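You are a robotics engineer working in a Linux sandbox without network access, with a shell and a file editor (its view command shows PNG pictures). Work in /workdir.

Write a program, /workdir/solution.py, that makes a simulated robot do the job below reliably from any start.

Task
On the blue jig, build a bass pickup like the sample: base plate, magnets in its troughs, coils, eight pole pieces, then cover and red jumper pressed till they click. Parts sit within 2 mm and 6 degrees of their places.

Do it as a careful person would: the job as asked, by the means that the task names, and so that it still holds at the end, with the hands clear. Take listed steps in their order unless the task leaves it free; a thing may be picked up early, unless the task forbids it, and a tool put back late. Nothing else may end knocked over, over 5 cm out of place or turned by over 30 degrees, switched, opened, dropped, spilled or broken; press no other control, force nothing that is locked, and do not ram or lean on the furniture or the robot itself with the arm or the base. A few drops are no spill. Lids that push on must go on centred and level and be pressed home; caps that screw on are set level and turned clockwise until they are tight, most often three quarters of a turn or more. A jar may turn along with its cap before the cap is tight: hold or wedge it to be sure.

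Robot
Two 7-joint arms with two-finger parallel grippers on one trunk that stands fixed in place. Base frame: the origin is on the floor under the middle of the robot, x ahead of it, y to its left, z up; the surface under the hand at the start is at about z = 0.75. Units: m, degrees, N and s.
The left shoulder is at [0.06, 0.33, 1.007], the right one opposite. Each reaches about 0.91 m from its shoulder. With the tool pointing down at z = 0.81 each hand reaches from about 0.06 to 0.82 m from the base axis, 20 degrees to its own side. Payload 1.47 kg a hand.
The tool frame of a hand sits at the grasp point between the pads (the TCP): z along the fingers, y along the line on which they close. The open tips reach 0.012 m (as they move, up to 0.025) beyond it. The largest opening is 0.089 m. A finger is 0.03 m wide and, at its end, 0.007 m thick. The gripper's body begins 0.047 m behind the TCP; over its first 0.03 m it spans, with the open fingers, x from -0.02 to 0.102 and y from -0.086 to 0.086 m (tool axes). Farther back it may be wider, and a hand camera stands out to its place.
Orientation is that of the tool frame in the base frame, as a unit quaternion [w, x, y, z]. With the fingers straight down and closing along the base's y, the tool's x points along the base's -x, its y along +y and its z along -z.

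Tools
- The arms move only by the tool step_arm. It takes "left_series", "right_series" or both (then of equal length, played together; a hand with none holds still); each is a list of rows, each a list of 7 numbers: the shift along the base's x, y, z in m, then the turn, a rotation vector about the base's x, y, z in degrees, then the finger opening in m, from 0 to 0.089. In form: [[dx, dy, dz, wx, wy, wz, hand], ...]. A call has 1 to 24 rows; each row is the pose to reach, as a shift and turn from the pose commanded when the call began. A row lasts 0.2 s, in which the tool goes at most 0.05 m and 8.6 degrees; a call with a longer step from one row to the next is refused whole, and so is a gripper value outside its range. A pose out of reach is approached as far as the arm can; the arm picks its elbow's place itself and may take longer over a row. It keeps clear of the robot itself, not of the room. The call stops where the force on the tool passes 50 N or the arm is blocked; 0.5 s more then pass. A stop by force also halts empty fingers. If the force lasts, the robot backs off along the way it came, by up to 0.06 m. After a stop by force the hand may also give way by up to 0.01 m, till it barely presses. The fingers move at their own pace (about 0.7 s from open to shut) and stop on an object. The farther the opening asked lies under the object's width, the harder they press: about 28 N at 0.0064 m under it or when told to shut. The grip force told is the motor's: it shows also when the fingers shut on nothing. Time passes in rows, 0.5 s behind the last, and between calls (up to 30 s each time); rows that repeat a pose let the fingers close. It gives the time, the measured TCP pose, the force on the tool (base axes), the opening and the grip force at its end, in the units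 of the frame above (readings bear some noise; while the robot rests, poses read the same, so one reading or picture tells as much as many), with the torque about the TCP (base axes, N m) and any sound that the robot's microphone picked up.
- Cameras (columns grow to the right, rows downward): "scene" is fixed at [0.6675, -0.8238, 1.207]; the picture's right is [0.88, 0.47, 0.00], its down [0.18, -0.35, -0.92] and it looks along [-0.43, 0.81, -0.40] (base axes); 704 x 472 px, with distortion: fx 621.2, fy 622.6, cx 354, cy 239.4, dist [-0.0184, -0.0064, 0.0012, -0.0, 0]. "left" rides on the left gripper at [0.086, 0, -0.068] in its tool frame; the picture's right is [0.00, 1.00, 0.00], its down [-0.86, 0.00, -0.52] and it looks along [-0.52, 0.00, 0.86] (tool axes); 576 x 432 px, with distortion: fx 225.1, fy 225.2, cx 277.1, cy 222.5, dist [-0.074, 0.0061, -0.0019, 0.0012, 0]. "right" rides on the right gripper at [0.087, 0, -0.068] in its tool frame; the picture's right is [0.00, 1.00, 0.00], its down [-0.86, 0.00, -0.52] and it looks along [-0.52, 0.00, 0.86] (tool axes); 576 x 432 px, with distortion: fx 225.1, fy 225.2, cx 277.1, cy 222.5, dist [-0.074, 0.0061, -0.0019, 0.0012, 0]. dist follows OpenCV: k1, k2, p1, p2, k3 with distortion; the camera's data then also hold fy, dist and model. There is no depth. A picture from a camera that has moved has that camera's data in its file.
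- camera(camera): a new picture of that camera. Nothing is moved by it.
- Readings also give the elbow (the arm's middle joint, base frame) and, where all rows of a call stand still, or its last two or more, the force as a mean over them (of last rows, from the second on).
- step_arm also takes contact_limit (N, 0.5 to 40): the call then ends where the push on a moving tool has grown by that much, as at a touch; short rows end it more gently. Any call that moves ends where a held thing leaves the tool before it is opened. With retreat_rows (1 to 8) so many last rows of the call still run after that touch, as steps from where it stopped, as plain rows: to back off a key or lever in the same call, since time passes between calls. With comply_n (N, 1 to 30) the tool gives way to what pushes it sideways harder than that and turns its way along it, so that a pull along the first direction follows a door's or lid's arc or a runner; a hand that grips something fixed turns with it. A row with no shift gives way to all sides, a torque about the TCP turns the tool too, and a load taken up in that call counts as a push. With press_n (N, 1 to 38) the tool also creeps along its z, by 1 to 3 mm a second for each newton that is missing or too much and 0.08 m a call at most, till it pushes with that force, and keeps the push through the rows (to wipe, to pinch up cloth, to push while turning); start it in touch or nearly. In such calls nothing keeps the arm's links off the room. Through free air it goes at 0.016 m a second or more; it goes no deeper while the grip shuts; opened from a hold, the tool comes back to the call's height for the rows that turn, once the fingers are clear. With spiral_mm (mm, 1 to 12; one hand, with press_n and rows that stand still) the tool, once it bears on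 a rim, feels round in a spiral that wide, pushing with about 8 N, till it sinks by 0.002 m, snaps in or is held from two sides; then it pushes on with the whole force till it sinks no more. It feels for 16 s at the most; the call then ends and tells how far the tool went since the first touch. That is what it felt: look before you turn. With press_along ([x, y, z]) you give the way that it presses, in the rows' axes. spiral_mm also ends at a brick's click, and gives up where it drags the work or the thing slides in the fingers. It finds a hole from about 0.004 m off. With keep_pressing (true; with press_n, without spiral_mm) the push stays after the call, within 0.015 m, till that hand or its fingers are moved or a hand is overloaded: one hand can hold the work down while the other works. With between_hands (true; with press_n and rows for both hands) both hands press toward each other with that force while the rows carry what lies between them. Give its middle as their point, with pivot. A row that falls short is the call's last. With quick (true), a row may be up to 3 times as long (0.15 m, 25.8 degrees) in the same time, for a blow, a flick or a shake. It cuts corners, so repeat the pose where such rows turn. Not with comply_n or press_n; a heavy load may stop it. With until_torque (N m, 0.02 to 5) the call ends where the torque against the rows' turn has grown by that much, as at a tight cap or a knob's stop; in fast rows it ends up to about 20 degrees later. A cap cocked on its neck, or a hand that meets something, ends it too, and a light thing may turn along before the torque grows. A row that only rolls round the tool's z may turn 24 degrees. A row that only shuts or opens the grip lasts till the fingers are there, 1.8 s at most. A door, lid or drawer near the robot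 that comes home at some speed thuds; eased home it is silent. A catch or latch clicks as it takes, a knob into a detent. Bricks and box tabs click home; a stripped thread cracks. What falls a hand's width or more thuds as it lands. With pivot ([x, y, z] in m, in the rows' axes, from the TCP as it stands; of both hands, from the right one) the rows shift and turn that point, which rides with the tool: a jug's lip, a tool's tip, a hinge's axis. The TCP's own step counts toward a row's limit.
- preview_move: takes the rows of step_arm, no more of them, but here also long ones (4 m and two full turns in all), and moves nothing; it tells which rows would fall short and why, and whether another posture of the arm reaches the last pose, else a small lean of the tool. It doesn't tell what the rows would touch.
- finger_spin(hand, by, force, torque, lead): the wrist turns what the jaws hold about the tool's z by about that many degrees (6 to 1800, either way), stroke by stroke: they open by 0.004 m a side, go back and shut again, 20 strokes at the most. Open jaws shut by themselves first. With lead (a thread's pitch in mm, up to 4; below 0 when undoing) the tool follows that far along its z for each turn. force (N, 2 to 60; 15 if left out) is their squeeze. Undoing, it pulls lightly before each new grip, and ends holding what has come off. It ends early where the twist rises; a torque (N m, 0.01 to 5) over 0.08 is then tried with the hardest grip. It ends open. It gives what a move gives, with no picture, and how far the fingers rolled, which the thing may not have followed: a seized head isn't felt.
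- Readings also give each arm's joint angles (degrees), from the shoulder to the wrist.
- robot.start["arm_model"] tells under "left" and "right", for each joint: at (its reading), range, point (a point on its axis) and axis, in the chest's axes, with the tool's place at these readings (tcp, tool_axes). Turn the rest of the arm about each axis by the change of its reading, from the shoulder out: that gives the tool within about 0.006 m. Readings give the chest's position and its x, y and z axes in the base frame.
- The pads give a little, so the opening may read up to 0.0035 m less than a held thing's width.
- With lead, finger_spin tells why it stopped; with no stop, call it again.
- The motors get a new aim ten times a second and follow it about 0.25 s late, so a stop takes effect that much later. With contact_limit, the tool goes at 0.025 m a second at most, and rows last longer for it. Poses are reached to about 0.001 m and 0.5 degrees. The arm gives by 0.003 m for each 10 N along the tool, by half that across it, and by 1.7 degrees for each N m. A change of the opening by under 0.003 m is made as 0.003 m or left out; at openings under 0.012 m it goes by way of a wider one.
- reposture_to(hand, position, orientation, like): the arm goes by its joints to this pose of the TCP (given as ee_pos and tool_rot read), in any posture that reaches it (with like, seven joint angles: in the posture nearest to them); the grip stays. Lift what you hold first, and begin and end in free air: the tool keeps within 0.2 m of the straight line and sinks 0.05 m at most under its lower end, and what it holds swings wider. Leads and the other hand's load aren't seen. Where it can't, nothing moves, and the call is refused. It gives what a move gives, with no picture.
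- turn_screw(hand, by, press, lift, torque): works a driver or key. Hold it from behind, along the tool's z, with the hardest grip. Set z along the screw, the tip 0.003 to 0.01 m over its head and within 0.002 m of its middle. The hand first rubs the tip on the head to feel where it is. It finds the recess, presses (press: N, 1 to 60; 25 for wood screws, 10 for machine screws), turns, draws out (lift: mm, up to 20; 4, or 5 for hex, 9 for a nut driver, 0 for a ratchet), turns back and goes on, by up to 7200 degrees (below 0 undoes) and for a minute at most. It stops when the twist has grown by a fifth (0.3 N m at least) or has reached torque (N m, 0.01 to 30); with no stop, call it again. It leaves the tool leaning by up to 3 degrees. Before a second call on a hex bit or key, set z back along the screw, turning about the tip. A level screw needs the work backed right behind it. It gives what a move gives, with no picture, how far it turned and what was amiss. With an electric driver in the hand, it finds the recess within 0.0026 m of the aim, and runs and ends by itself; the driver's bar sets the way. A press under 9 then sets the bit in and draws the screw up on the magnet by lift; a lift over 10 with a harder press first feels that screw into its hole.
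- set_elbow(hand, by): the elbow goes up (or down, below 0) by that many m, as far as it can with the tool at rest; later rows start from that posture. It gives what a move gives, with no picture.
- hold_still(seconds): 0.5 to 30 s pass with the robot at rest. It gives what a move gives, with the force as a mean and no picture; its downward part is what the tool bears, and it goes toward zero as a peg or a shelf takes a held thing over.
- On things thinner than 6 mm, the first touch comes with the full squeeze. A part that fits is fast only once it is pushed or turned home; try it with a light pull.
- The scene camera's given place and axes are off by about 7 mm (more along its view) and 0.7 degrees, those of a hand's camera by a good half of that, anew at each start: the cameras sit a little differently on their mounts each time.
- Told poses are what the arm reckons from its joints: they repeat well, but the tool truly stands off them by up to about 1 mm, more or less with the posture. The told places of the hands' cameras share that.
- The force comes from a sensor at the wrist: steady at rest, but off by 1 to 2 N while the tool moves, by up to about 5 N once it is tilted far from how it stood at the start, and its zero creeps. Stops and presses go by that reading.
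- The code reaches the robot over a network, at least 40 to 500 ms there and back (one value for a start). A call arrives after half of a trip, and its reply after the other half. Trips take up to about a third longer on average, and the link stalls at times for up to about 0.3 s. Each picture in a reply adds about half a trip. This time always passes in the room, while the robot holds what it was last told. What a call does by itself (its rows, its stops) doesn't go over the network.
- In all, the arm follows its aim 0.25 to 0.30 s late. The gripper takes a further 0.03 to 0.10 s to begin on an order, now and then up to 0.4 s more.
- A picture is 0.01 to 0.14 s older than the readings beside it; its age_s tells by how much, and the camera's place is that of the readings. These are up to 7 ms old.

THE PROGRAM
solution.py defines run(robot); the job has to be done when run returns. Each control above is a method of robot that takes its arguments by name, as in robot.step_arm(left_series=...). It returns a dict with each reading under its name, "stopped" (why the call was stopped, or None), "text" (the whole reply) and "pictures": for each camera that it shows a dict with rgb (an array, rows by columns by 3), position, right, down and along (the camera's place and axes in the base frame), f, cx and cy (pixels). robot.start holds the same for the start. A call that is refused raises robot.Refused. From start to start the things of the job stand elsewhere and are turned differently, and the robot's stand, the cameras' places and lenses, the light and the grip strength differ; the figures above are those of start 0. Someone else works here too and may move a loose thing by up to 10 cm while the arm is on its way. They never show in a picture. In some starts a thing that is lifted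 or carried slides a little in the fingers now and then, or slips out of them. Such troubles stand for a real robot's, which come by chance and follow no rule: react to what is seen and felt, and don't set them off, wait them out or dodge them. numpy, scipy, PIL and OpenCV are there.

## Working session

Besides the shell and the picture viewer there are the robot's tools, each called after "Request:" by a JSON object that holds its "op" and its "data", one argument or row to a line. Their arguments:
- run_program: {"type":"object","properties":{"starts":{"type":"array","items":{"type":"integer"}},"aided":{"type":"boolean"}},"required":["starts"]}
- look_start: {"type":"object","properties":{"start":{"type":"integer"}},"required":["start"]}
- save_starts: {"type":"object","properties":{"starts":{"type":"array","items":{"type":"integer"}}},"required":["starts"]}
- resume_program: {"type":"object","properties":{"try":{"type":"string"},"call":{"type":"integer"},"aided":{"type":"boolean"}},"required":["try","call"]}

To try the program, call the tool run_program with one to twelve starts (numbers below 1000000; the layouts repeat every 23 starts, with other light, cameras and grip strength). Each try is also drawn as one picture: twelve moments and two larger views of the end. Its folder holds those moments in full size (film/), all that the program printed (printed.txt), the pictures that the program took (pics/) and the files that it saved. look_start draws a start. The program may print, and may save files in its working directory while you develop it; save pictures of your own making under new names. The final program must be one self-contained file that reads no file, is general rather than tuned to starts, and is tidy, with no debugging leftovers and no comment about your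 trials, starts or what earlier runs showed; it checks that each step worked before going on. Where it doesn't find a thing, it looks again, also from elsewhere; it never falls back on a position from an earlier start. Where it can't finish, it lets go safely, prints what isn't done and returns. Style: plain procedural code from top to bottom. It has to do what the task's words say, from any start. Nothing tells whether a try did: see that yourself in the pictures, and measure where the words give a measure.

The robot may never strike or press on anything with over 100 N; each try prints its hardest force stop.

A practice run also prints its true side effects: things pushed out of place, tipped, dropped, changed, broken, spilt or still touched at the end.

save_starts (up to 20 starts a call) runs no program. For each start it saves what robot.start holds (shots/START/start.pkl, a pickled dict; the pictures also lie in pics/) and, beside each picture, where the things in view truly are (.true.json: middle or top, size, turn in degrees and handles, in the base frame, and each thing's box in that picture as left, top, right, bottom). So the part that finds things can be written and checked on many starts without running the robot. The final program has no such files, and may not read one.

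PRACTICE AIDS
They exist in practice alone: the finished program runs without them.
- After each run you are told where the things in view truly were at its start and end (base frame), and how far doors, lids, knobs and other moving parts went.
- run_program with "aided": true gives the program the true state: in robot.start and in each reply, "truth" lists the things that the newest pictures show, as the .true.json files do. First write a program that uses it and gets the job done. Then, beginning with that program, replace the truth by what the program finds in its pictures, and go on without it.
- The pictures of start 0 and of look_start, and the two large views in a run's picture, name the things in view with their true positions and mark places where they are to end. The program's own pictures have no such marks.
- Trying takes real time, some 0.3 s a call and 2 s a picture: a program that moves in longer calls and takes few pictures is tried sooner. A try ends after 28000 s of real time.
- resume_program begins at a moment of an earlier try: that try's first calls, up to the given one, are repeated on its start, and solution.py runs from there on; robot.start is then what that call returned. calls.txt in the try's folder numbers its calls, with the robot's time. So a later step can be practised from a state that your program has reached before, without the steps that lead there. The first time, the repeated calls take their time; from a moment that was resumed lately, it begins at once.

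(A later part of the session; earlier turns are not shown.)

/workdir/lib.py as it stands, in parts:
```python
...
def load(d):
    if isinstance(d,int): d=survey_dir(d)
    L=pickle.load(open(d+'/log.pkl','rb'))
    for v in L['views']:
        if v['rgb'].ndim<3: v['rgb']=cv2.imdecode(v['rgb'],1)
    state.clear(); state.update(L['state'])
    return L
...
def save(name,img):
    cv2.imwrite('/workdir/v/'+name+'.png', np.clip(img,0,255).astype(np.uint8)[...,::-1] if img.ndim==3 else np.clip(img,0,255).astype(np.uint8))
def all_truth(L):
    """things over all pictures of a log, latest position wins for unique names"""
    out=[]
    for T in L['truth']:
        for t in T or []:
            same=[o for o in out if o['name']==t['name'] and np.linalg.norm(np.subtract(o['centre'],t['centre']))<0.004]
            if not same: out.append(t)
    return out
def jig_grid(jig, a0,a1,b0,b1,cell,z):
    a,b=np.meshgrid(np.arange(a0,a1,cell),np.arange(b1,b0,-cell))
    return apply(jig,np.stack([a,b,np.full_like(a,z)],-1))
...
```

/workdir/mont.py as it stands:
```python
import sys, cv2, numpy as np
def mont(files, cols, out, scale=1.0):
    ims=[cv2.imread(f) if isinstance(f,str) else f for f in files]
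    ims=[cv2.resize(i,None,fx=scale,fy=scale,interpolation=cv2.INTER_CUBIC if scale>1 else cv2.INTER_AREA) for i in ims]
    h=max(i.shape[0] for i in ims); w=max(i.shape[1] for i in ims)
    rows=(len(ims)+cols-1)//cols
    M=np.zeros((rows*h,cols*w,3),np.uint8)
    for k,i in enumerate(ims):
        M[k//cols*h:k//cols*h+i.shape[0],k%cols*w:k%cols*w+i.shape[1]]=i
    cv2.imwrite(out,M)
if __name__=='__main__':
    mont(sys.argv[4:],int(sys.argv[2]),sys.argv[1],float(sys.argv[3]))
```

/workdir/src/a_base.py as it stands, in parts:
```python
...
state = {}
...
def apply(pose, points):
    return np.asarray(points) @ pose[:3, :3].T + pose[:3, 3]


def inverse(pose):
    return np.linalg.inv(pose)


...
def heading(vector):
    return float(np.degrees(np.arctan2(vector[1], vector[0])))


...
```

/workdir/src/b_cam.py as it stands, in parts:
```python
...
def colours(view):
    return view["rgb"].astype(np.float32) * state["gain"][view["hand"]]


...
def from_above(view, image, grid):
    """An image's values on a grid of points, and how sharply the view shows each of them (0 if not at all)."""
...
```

```bash
cd /workdir && for d in runs/014_* runs/016_* runs/018_*; do echo "== $d  picks $(grep -c 'pick True' $d/trace.txt)"; grep -n -B12 -A14 "left the tool" $d/trace.txt | grep -E "left the tool|inspect|pick |PLAN" | sed 's/; the commanded pose is now the *//; s/the held thing left the tool/SLIP/; s/stopped in//' | cut -c1-140 | sed 's/^[0-9]*[-:]//' ; done 2>/dev/null | head -150
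```

```text
== runs/014_start0  picks 14
 345 v59 inspect coil [528. 297. 750.] [527.9 296.5 751.2|0.0 0.0 102.3]
 345 v59 PLAN left direct tilt 0 skew 0 clash 0.0 
 351 v60   fit pick 174 [0.5 0.0 0.3|0.0 0.0 -0.0] 1.00
 360 v60   PLAY left   row 3 (left hand): SLIPat [527.4 297.3 798.3] F [ 0.   0.1 -0.3] 
 360 v60 pick False gap 0.0 F [ 0.   0.1 -0.3]
 373 v62 inspect coil [528. 296. 751.] [522.1 296.7 751.0|0.0 0.0 108.5]
 373 v62 PLAN left direct tilt 0 skew 0 clash 0.0 
 379 v63   fit pick 174 [0.4 -0.0 0.3|0.0 0.0 -0.1] 0.97
 387 v63 pick True gap 21.1 F [ 0.  0. -1.]
== runs/014_start11  picks 13
== runs/014_start2  picks 6
== runs/014_start9  picks 24
== runs/016_start0  picks 15
 898 v124 inspect red jumper [314.  75. 750.] lying [314.6 73.8 753.2|0.0 0.0 -106.3]
 898 v124 PLAN right raise tilt 55 skew 0 clash 0.0 [-87. -80.  29.]
 914 v125   fit pick 144 [0.2 -2.8 0.0|0.0 0.0 0.1] 0.47
 923 v125 pick True [0.1 0.0 0.3|0.0 -0.3 0.0] gap 12.0 F [-0.7  0.6 -0.6]
 926 v125   PLAY right   row 13 (right hand): SLIP; the commanded pose is now th at [378.3  42.2 839.3] F [ 0.4 -0.2 -0.3] heard: thud
 944 v127 inspect red jumper [378.  21. 750.] None
 980 v135 inspect red jumper [ 570. -120.  750.] lying [576.2 -119.7 756.3|-0.0 0.0 155.8]
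 980 v135 PLAN right fetch tilt 10 skew 0 clash 13.0 [101.  96.  29.]
 988 v136   fit pick 144 [0.4 0.2 0.0|-0.0 0.0 -0.0] 0.30
 988 v136 pick False None gap 23.6 F [-0.1  0.  -0.2]
1001 v138 inspect red jumper [ 576. -120.  756.] None
== runs/016_start11  picks 5
== runs/016_start15  picks 0
== runs/016_start17  picks 7
== runs/016_start2  picks 20
== runs/016_start9  picks 25
== runs/018_start0  picks 13
== runs/018_start11  picks 8
 148 v29 inspect base plate [678. 390. 754.] [677.3 389.7 750.0|0.0 -0.0 7.7]
 148 v29 PLAN left direct tilt 0 skew 0  clash 0.0 
 152 v30   fit pick 174 [-0.3 -0.2 0.0|0.0 -0.0 -0.1] 1.00
 161 v30 pick True [-0.3 0.0 -0.1|-0.0 0.1 0.0] gap 50.1 F [ 0.   0.4 -1.6]
 170 v31   PLAY left   row 2 (left hand): SLIPat [665.   55.7 800.2] F [ 0.   0.1 -0.3] 
 179 v33 inspect base plate [666.  55. 750.] [665.2 54.8 765.4|0.0 -0.0 -89.7]
 179 v33 PLAN left direct tilt 0 skew 0  clash 14.0 
 184 v34   fit pick 174 [-0.3 -0.1 0.0|-0.0 0.0 0.0] 0.99
 193 v34 pick True [-0.3 0.0 -0.3|0.0 0.1 -0.0] gap 50.1 F [ 0.4  0.4 -1.9]
 265 v45 inspect magnet [525. 203. 762.] [523.9 203.4 762.2|-0.0 0.0 89.2]
 265 v45 PLAN left direct tilt 0 skew 0  clash 0.0 
 270 v46   fit pick 180 [-0.6 -0.5 0.0|0.0 -0.0 -0.0] 0.94
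 277 v46 pick True [-0.3 0.0 0.6|-0.0 0.2 0.0] gap 10.0 F [-0.1  0.4 -0.4]
 283 v46   PLAY left   row 23 (left hand): SLIPat [629.3  82.2 833.5] F [0.1 0.3 0. ] 
 289 v48 inspect magnet [629.  82. 750.] [602.8 76.6 750.1|0.0 -0.0 68.3]
 289 v48 PLAN left direct tilt 0 skew 0  clash 41.0 
 295 v49   fit pick 180 [-0.6 -0.1 0.0|0.0 0.0 0.3] 0.77
 298 v49 pick False None gap 18.5 F [-0.6  0.   0.4]
 310 v51 inspect magnet [603.  77. 750.] [602.7 76.6 750.0|0.0 -0.0 68.4]
 310 v51 PLAN left direct tilt 0 skew 0  clash 29.0 
 417 v63 inspect coil [534. 400. 750.] [533.5 400.6 750.9|-0.0 0.0 0.7]
 417 v63 PLAN left direct tilt 0 skew 0  clash 0.0 
 421 v64   fit pick 174 [0.0 0.3 0.1|-0.0 -0.0 0.1] 0.94
 430 v64   PLAY left   row 3 (left hand): SLIPat [533.4 401.2 789.3] F [-0.3  0.   0.1] 
 430 v64 pick False None gap 0.0 F [-0.3  0.   0.1]
 440 v66 inspect coil [534. 401. 751.] [533.6 400.2 750.8|-0.0 -0.0 0.3]
 440 v66 PLAN left direct tilt 0 skew 0  clash 0.0 
 443 v67   fit pick 174 [0.0 -0.0 0.0|0.0 -0.0 0.1] 0.94
 452 v67 pick True [-0.1 -0.0 -0.2|-0.0 0.1 -0.0] gap 21.2 F [ 0.   0.2 -0.5]
 478 v72 inspect coil [580. 281. 750.] [580.7 279.9 751.0|0.0 0.0 14.4]
 478 v72 PLAN left direct tilt 0 skew 0  clash 0.0 
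 481 v73   fit pick 174 [0.4 0.2 0.0|0.0 -0.0 0.1] 0.94
 491 v73 pick True [-0.6 -0.0 0.0|0.0 -0.2 0.0] gap 21.2 F [ 0.2  0.  -0.7]
 494 v73   PLAY left   row 14 (left hand): SLIPat [638.3 103.3 841. ] F [-0.1 -0.1  0.1] 
 500 v75 inspect coil [638. 103. 750.] [635.4 153.4 750.5|0.0 -0.0 174.3]
 500 v75 PLAN left direct tilt 0 skew 0  clash 116.0 
 505 v76   fit pick 174 [0.2 -0.1 0.1|0.0 -0.0 -0.4] 0.95
 509 v76 pick False None gap 29.6 F [-0.1  0.   0.8]
 518 v78 inspect coil [635. 153. 750.] [635.6 153.5 751.0|-0.0 -0.0 173.8]
 518 v78 PLAN left direct tilt -8 skew 0  clash 73.0 
 524 v79   fit pick 174 [-0.0 0.0 0.1|-0.0 -0.0 0.1] 0.88
 527 v79 pick False None gap 29.6 F [-0.5 -0.4  0.6]
== runs/018_start15  picks 18
== runs/018_start17  picks 21
== runs/018_start2  picks 17
== runs/018_start22  picks 25
== runs/018_start4  picks 21
 171 v29 inspect base plate [841. 386. 754.] [895.7 456.7 750.2|-0.0 0.0 -61.8]
 171 v29 PLAN left fetch tilt 34 skew 0 pin clash 0.0 [ 324. -155.   34.]
 176 v30   fit pick 174 [-0.3 -0.4 -0.0|0.0 0.0 0.2] 1.00
 185 v30 pick True [-0.5 0.0 -0.7|0.0 0.0 0.0] gap 2.9 F [ 0.6  0.8 -1.7]
 188 v30   PLAY left   row 10 (left hand): SLIPat [706.4 332.3 861.4] F [ 0.9  0.9 -1.1] 
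 197 v32 inspect base plate [739. 304. 750.] [789.8 349.6 758.0|-1.5 -7.0 -73.1]
 197 v32 PLAN left direct tilt 0 skew 0  clash 0.0 
 203 v33   fit pick 174 [-0.2 -0.2 -0.1|-0.1 0.1 -0.1] 0.96
 212 v33 pick True [0.3 -0.0 -0.7|-0.0 -0.1 -0.0] gap 49.9 F [ 0.6  0.4 -1.6]
 311 v47 inspect magnet [707. 305. 762.] [706.3 304.9 762.5|-0.0 -0.0 39.0]
 311 v47 PLAN left direct tilt 0 skew 0  clash 0.0 
 315 v48   fit pick 180 [-0.0 -0.4 -0.0|0.0 -0.0 0.0] 0.92
 322 v48 pick False None gap 0.0 F [-0.1  0.4  2.8]
 333 v50 inspect magnet [706. 305. 762.] [712.1 297.7 762.5|-0.0 -0.0 40.5]
 333 v50 PLAN left direct tilt 0 skew 0  clash 0.0 
 340 v51   fit pick 180 [-0.2 0.0 0.0|0.0 0.0 -0.1] 0.90
 347 v51   PLAY left   row 3 (left hand): SLIPat [712.8 297.  791.4] F [-0.4  0.4  1.4] 
 347 v51 pick False None gap 0.0 F [-0.4  0.4  1.4]
 362 v53 inspect magnet [712. 298. 762.] [711.0 300.5 762.4|-0.0 -0.0 42.2]
 362 v53 PLAN left direct tilt 0 skew 0  clash 0.0 
 366 v54   fit pick 180 [-0.0 -0.3 0.0|0.0 -0.0 -0.0] 0.99
 373 v54   PLAY left   row 3 (left hand): SLIPat [711.6 300.4 791.3] F [ 0.  -0.1  0.7] 
 373 v54 pick False None gap 0.0 F [ 0.  -0.1  0.7]
 385 v56 inspect magnet [711. 301. 762.] [717.4 294.6 762.6|-0.0 0.0 41.5]
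 385 v56 PLAN left direct tilt 0 skew 0  clash 0.0 
 389 v57   fit pick 180 [0.3 -0.1 0.0|0.0 -0.0 -0.0] 0.96
 397 v57 pick True [0.0 0.0 -0.0|-0.0 -0.3 0.0] gap 9.9 F [ 0.1 -0.4 -0.6]
== runs/018_start5  picks 8
 183 v35 inspect magnet [723. 217. 762.] [723.1 217.5 762.3|0.0 -0.0 39.8]
 183 v35 PLAN left direct tilt 0 skew 0  clash 0.0 
 187 v36   fit pick 180 [0.0 0.0 0.0|0.0 -0.0 -0.1] 1.00
 192 v36   PLAY left   row 3 (left hand): SLIPat [723.3 217.3 791. ] F [-0.4 -0.1  2.9] 
 192 v36 pick False None gap 0.0 F [-0.4 -0.1  2.9]
 202 v38 inspect magnet [723. 217. 762.] [719.4 223.0 762.2|0.0 -0.0 37.7]
 202 v38 PLAN left direct tilt 0 skew 0  clash 0.0 
 209 v39   fit pick 180 [-0.1 0.3 -0.0|-0.0 0.0 -0.0] 0.83
 214 v39 pick False None gap 0.0 F [-0.3 -0.7  2.6]
 227 v41 inspect magnet [719. 223. 762.] [716.1 228.8 762.4|0.0 -0.0 36.9]
 227 v41 PLAN left direct tilt 0 skew 0  clash 0.0 
 230 v42   fit pick 180 [-0.3 -0.2 0.0|0.0 -0.0 -0.2] 0.92
 237 v42 pick True [0.4 -0.0 -0.1|-0.0 0.0 -0.0] gap 10.0 F [-0.3 -0.2 -0.4]
 243 v42   PLAY left   row 24 (left hand): SLIPat [662.6  70.3 833. ] F [ 0.  -0.3 -0.1] 
 250 v44 inspect magnet [663.  71. 750.] [648.4 74.7 771.0|0.0 -0.0 34.5]
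 250 v44 PLAN left direct tilt 0 skew 0  clash 0.0 
 255 v45   fit pick 180 [0.5 0.0 -0.0|-0.0 -0.0 -1.2] 0.92
 260 v45 pick False None gap 0.0 F [ 0.4 -0.2  2.7]
 270 v47 inspect magnet [648.  75. 771.] [647.0 76.9 770.3|0.0 -0.0 33.3]
 270 v47 PLAN left direct tilt 0 skew 0  clash 0.0 
 276 v48   fit pick 180 [0.5 -0.3 -0.0|0.0 0.0 -0.1] 0.94
 567 v91 inspect coil [841. 343. 750.] [841.1 342.0 750.1|0.0 0.0 52.2]
 567 v91 PLAN left fetch tilt 34 skew 0  clash 0.0 [-223.  -69.   31.]
 574 v92   fit pick 174 [-0.2 -0.4 0.1|0.0 -0.0 -0.1] 1.00
 583 v92 pick True [0.4 -0.0 -0.2|0.0 -0.1 0.0] gap 21.1 F [ 0.2 -0.2 -0.8]
 600 v94 inspect coil [769. 270. 750.] [769.4 270.9 750.0|0.0 -0.0 150.2]
 600 v94 PLAN left direct tilt 0 skew 0  clash 0.0 
 602 v95   fit pick 174 [0.2 0.1 0.1|-0.0 -0.0 0.1] 0.99
 611 v95 pick True [-1.0 0.0 -0.1|0.0 0.1 0.0] gap 21.1 F [-0.1 -0.2 -0.8]
 614 v95   PLAY left   row 13 (left hand): SLIPat [678.1 128.9 841.5] F [ 0.1  0.1 -0.1] 
 621 v97 inspect coil [678. 128. 750.] [704.6 169.8 750.2|0.0 -0.0 126.9]
 621 v97 PLAN left direct tilt 0 skew 0  clash 56.0 
 626 v98   fit pick 174 [-0.3 0.3 0.1|-0.0 -0.0 0.1] 0.99
 629 v98 pick False None gap 29.5 F [ 0.1 -0.4  0.2]
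 638 v100 inspect coil [705. 170. 750.] [705.2 169.9 750.5|0.0 0.0 126.8]
 638 v100 PLAN left direct tilt 0 skew 0  clash 36.0 
 646 v101   fit pick 174 [0.5 0.4 0.0|0.0 -0.0 -0.0] 0.99
 649 v101 pick False None gap 29.5 F [-0.2 -0.4  0.7]
== runs/018_start6  picks 19
== runs/018_start9  picks 17
 244 v41 inspect magnet [570. 206. 762.] [568.5 204.9 762.3|-0.0 0.0 94.8]
 244 v41 PLAN left direct tilt 0 skew 0  clash 2.0 
 250 v42   fit pick 180 [-0.1 -0.4 0.0|0.0 -0.0 -0.1] 0.98
```

```bash
cd /workdir && for d in runs/014_* runs/016_* runs/017_* runs/018_*; do python3 - "$d" <<'E'
import sys,re
d=sys.argv[1]; part=None; out=[]
for l in open(d+'/trace.txt'):
    w=l.split()[2:]
    if not w: continue
    if w[0]=='inspect': part=w[1]; first=True
    if w[:2]==['fit','line_up']:
        v=list(map(float,re.findall(r'-?\d+\.?\d*',l.split('[')[1])))
        if max(abs(v[0]),abs(v[2]))>1.6 or max(map(abs,v[3:6]))>2 or v[6]<0.45: out.append('%s t%s %s'%(part,l.split()[0],' '.join(w[3:])))
print(d); 
for o in out[:8]: print('    ',o)
E
done
```

```text
runs/014_start0
     base t176 [1.7 -0.1 -0.6|-0.1 0.0 -0.0] 1.00
     magnet t229 [2.7 0.2 0.0|-0.0 0.2 0.1] 1.00
     coil t396 [2.2 -0.0 0.3|0.0 0.1 -0.0] 0.99
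     pole t717 [0.2 -0.0 0.0|0.0 0.0 0.0] 0.30
     pole t717 [2.3 -0.4 0.1|-0.0 -0.0 -0.0] 0.84
     pole t720 [2.3 -0.2 0.1|-0.0 -0.0 -0.0] 0.81
     pole t770 [1.2 0.0 0.0|0.0 0.0 0.0] 0.42
     pole t770 [1.7 -0.1 0.1|-0.0 0.0 -0.1] 0.65
runs/014_start11
     coil t379 [2.5 -0.2 -1.0|0.0 -2.0 0.1] 0.94
     coil t478 [2.1 -0.3 0.4|0.0 -0.8 0.0] 0.96
     coil t754 [1.7 -0.1 0.1|-0.0 -0.0 0.0] 0.95
     coil t849 [3.0 -0.3 -0.9|0.0 -1.2 -0.0] 0.93
     coil t883 [2.0 -0.2 -0.2|0.0 -0.2 -0.0] 0.98
     coil t950 [4.0 -0.6 -1.2|0.0 -0.6 0.0] 0.86
     coil t1045 [1.9 -0.2 -0.2|0.0 -0.3 0.0] 0.92
     coil t1146 [2.4 -0.3 0.2|0.0 -0.3 -0.0] 0.98
runs/014_start2
runs/014_start9
     coil t398 [1.8 0.1 0.4|-0.0 -0.1 -0.1] 0.99
     coil t502 [1.9 -0.0 0.1|0.0 -0.1 0.1] 0.99
     pole t1196 [0.3 0.0 0.0|0.0 0.0 0.0] 0.33
     pole t1203 [-0.1 -0.1 -0.0|0.0 -0.0 0.0] 0.33
     pole t1211 [-0.2 -0.1 -0.0|0.0 -0.0 -0.0] 0.30
     pole t1218 [-0.3 -0.0 -0.0|0.0 -0.0 -0.0] 0.33
     pole t1220 [0.1 0.1 0.0|-0.0 -0.0 -0.0] 0.33
     pole t1228 [-0.4 -0.1 -0.0|0.0 -0.0 -0.0] 0.33
runs/016_start0
     coil t428 [2.1 0.1 1.3|-0.0 0.1 -0.1] 1.00
     pole t487 [0.3 0.0 0.1|-0.0 0.0 0.0] 0.25
     pole t528 [0.6 0.0 0.1|-0.0 0.0 0.0] 0.42
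     pole t576 [-1.7 0.0 0.1|-0.0 -0.0 0.0] 1.00
     pole t666 [0.2 -0.1 0.0|0.0 0.0 0.0] 0.20
     pole t666 [0.1 -0.0 0.0|0.0 0.0 0.0] 0.20
     pole t757 [-0.2 -0.0 -0.0|0.0 -0.0 -0.0] 0.40
runs/016_start11
     coil t354 [1.7 -0.4 1.1|0.0 -0.4 -0.1] 0.95
runs/016_start15
runs/016_start17
runs/016_start2
     magnet t167 [-0.4 0.2 0.0|-0.0 -0.0 0.1] 0.44
     magnet t219 [-0.4 0.3 0.1|-0.0 0.0 0.1] 0.32
     pole t391 [-0.3 0.0 0.1|-0.0 -0.0 0.0] 0.42
     pole t419 [-0.2 -0.0 0.0|-0.0 -0.0 0.0] 0.33
     pole t509 [-0.2 -0.0 0.0|0.0 -0.0 0.0] 0.42
     pole t537 [-0.4 -0.0 0.1|-0.0 -0.0 0.0] 0.42
     pole t567 [-0.1 -0.0 0.0|0.0 -0.0 0.0] 0.42
     cover t613 [-0.8 -1.0 0.2|0.0 -0.0 -0.4] 0.41
runs/016_start9
     magnet t253 [1.9 -0.4 -0.2|0.0 -1.1 0.3] 0.98
     magnet t266 [1.9 -0.2 -0.1|0.0 -1.4 0.3] 1.00
     coil t317 [1.7 -0.4 0.4|0.0 -0.1 0.1] 0.96
runs/018_start0
     coil t566 [2.4 0.1 1.1|-0.0 -0.1 0.0] 1.00
     pole t622 [-0.2 -0.1 -0.0|0.0 -0.0 0.0] 0.42
     pole t622 [-0.1 -0.1 -0.0|0.0 -0.0 -0.0] 0.42
     pole t665 [-0.5 0.1 -0.0|-0.0 -0.0 -0.0] 0.25
     pole t665 [0.1 0.0 0.0|-0.0 0.0 0.0] 0.17
     pole t768 [-0.5 0.1 0.1|-0.0 -0.0 0.0] 0.33
     pole t820 [0.3 -0.1 0.1|0.0 0.0 0.0] 0.33
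     pole t862 [0.2 -0.0 0.0|0.0 0.0 0.0] 0.33
runs/018_start11
     magnet t236 [1.8 -0.2 0.2|0.0 -0.7 -0.1] 1.00
     coil t456 [1.7 0.0 1.7|-0.0 -0.4 0.1] 0.95
runs/018_start15
     base t210 [-2.3 -0.9 -0.4|-0.0 -0.2 0.2] 0.97
     base t210 [-2.4 -0.9 -0.3|-0.0 -0.1 0.1] 0.97
     pole t626 [-0.3 -0.1 -0.1|0.0 -0.0 -0.0] 0.42
     pole t669 [-1.0 -0.1 -0.0|0.0 -0.0 -0.0] 0.42
     pole t669 [-0.4 -0.1 -0.1|0.0 -0.0 -0.0] 0.42
     red t1100 [-1.8 -0.0 -0.1|0.0 -0.0 -0.0] 0.62
     red t1100 [-0.1 0.0 -0.0|-0.0 -0.0 -0.0] 0.00
     red t1113 [-1.5 -0.0 -0.0|0.0 -0.0 -0.0] 0.38
runs/018_start17
     base t201 [2.0 -0.5 -0.0|0.0 -0.3 0.0] 0.98
     base t201 [1.8 -0.5 0.1|-0.0 -0.1 0.0] 0.98
     pole t608 [3.2 -0.0 0.1|0.0 0.0 0.0] 0.58
     pole t608 [0.1 0.1 0.0|-0.0 0.0 0.0] 0.08
     pole t649 [2.2 0.1 0.1|-0.0 0.0 0.0] 0.17
     pole t649 [0.0 0.0 0.0|-0.0 0.0 0.0] 0.00
     pole t662 [4.0 0.0 0.2|-0.0 0.0 0.0] 0.67
     pole t662 [0.0 0.0 0.0|-0.0 0.0 0.0] 0.00
runs/018_start2
     pole t422 [-0.5 0.0 0.1|-0.0 -0.0 0.0] 0.33
     pole t453 [-0.2 -0.0 0.0|0.0 -0.0 0.0] 0.33
     pole t484 [-0.4 0.0 0.1|-0.0 -0.0 0.0] 0.33
     pole t546 [-1.7 -0.1 0.1|0.0 -0.0 0.0] 0.67
     pole t546 [-0.5 0.1 0.1|-0.0 -0.0 0.0] 0.25
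     pole t575 [-0.4 0.0 0.1|-0.0 -0.0 0.0] 0.42
     pole t603 [-0.2 -0.0 0.0|0.0 -0.0 0.0] 0.42
     cover t670 [0.7 -0.9 1.0|0.1 1.1 0.2] 0.44
runs/018_start22
     pole t397 [-0.1 0.0 -0.0|-0.0 -0.0 -0.0] 0.25
     pole t397 [-0.2 -0.0 -0.0|0.0 -0.0 -0.0] 0.25
     pole t433 [2.8 -0.1 0.1|0.0 0.0 0.0] 0.25
     pole t433 [0.1 0.0 0.0|-0.0 0.0 0.0] 0.33
     pole t474 [-0.4 -0.0 0.1|0.0 -0.0 0.0] 0.38
     pole t485 [-1.8 0.1 0.1|-0.0 -0.0 0.0] 1.00
     pole t485 [-0.7 -0.0 0.1|0.0 -0.0 0.0] 0.30
     pole t541 [1.2 -0.0 0.0|0.0 0.0 0.0] 0.42
runs/018_start4
     magnet t262 [-2.5 0.4 1.2|-0.0 1.9 0.3] 0.60
     magnet t265 [1.5 -0.0 0.3|-0.0 3.7 0.0] 0.69
     magnet t279 [-1.8 0.4 0.6|-0.0 -0.7 0.3] 0.66
     magnet t279 [-0.5 0.3 0.1|-0.0 0.0 0.2] 0.28
     magnet t281 [-2.7 0.4 1.2|-0.0 1.9 0.3] 0.66
     magnet t420 [1.5 0.6 0.3|-0.0 2.8 0.4] 0.82
     magnet t437 [-2.3 0.4 1.5|-0.0 3.7 0.2] 0.82
     magnet t439 [-2.2 0.3 1.2|-0.0 3.3 0.2] 0.71
runs/018_start5
     magnet t397 [2.0 -0.2 0.3|0.0 3.0 0.3] 0.90
     coil t491 [-2.1 -0.0 0.6|0.0 0.0 0.1] 0.93
runs/018_start6
     base t263 [2.1 1.4 0.4|0.1 -0.2 0.0] 0.91
     base t263 [2.0 1.4 0.3|0.0 -0.1 0.0] 0.90
     pole t659 [-0.2 -0.0 0.0|0.0 -0.0 0.0] 0.33
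     pole t738 [-2.2 0.0 0.1|-0.0 -0.0 0.0] 0.33
     pole t738 [0.0 0.0 -0.0|-0.0 0.0 -0.0] 0.00
     pole t792 [0.1 0.0 0.0|-0.0 0.0 0.0] 0.08
     pole t792 [0.0 0.0 0.0|-0.0 0.0 0.0] 0.17
     pole t892 [2.4 -0.1 0.1|0.0 0.0 0.0] 0.50
runs/018_start9
     magnet t218 [2.4 -0.4 -0.2|0.0 -0.8 0.1] 0.93
     pole t637 [-1.7 -0.1 0.1|0.0 -0.0 0.0] 0.83
     pole t637 [-0.7 0.1 0.1|-0.0 -0.0 0.0] 0.33
     pole t771 [-0.7 -0.1 -0.0|0.0 -0.0 -0.0] 0.42
     pole t771 [-0.2 -0.1 -0.0|0.0 -0.0 -0.0] 0.42
     pole t809 [-2.1 -0.1 0.1|0.0 -0.0 0.0] 0.60
     pole t809 [-0.2 0.1 0.1|-0.0 -0.0 0.0] 0.00
     red t982 [0.5 -0.0 -0.0|0.0 0.0 -0.0] 0.25Traceback (most recent call last):
  File "<stdin>", line 3, in <module>
FileNotFoundError: [Errno 2] No such file or directory: 'runs/017_start0/trace.txt'
```

```bash
cd /workdir
python3 - <<'E'
from lib import *
L=load('runs/018_start0')
T=all_truth(L)
for t in T:
    if 'pole' not in t['name']: print(t['name'], np.round(apply(inverse(state['bench']),t['centre'])*1000), t.get('size'), t.get('turn'))
L2=load('runs/018_start0')
ims=[]
for r in ('018_start0','018_start5','018_start11'):
    L=load('runs/'+r)
    print([(p['name'],np.round(apply(inverse(state['bench']),q[:3,3])*1000), round(heading((inverse(state['bench'])@q)[:3,0]))) for p,q,h in state['fixtures'] if p['name']=='sample'])
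    views=L['views'][14:28]
    grid=jig_grid(state['bench'],-0.5,0.46,-0.2,0.22,0.0007,0.004)
    tot=0;w=1e-9
    for v in views:
        val,sh=from_above(v,colours(v),grid); tot=tot+val*sh[...,None]**6; w=w+sh[...,None]**6
    ims.append((tot/w))
save('a',np.vstack(ims))
E
```

```text
base plate [-458.  -76.    6.] [0.13, 0.05, 0.012] None
magnet bar [-180.  -31.   14.] [0.076, 0.01, 0.005] None
wound coil [-343.   64.    6.] [0.09, 0.021, 0.013] None
magnet bar [-179.  -79.   14.] [0.076, 0.01, 0.005] None
wound coil [-286.  -38.    6.] [0.09, 0.021, 0.013] None
pickup cover [159.  -3.   9.] [0.096, 0.048, 0.018] None
red jumper [-121. -151.    6.] [0.012, 0.012, 0.015] None
cross screwdriver [-265.  132.   15.] [0.204, 0.034, 0.031] None
mounted sample [315.  17.  17.] [0.136, 0.09, 0.034] None
blue jig [ 0.  2. 12.] [0.16, 0.08, 0.024] None
marker pen [ 15. 122.   9.] [0.135, 0.02, 0.018] None
parts rest [-180.  -21.    6.] [0.06, 0.2, 0.012] None
pick tray [-515.  157.    9.] [0.119, 0.084, 0.018] None
rusty stripped screw [-414.  146.    3.] [0.011, 0.006, 0.006] None
base plate [ 1.  2. 33.] [0.13, 0.05, 0.012] None
base plate [ 0.  2. 22.] [0.13, 0.05, 0.012] None
magnet bar [ 2. 13. 34.] [0.076, 0.01, 0.005] None
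magnet bar [-47. -64.   2.] [0.076, 0.01, 0.005] None
magnet bar [ 0. 14. 30.] [0.076, 0.01, 0.005] None
magnet bar [ 1. 14. 20.] [0.076, 0.01, 0.005] None
magnet bar [ 0. -9. 34.] [0.076, 0.01, 0.005] None
magnet bar [ 1. -9. 30.] [0.076, 0.01, 0.005] None
magnet bar [  1. -10.  20.] [0.076, 0.01, 0.005] None
wound coil [ 0. 14. 45.] [0.09, 0.021, 0.013] None
wound coil [ 1. 14. 29.] [0.09, 0.021, 0.013] None
wound coil [ 2. -9. 45.] [0.09, 0.021, 0.013] None
wound coil [ 1. -9. 29.] [0.09, 0.021, 0.013] None
microfibre cloth [257. 224.   3.] None None
mounted sample [318.  20.  17.] [0.136, 0.09, 0.034] None
[('sample', array([294.,  31.,   0.]), 0), ('sample', array([334.,  31.,   0.]), 0)]
[('sample', array([302.,  26.,   0.]), 0), ('sample', array([342.,  26.,   0.]), 0)]
[('sample', array([297.,  31.,   0.]), 0), ('sample', array([337.,  31.,   0.]), 0)]
```

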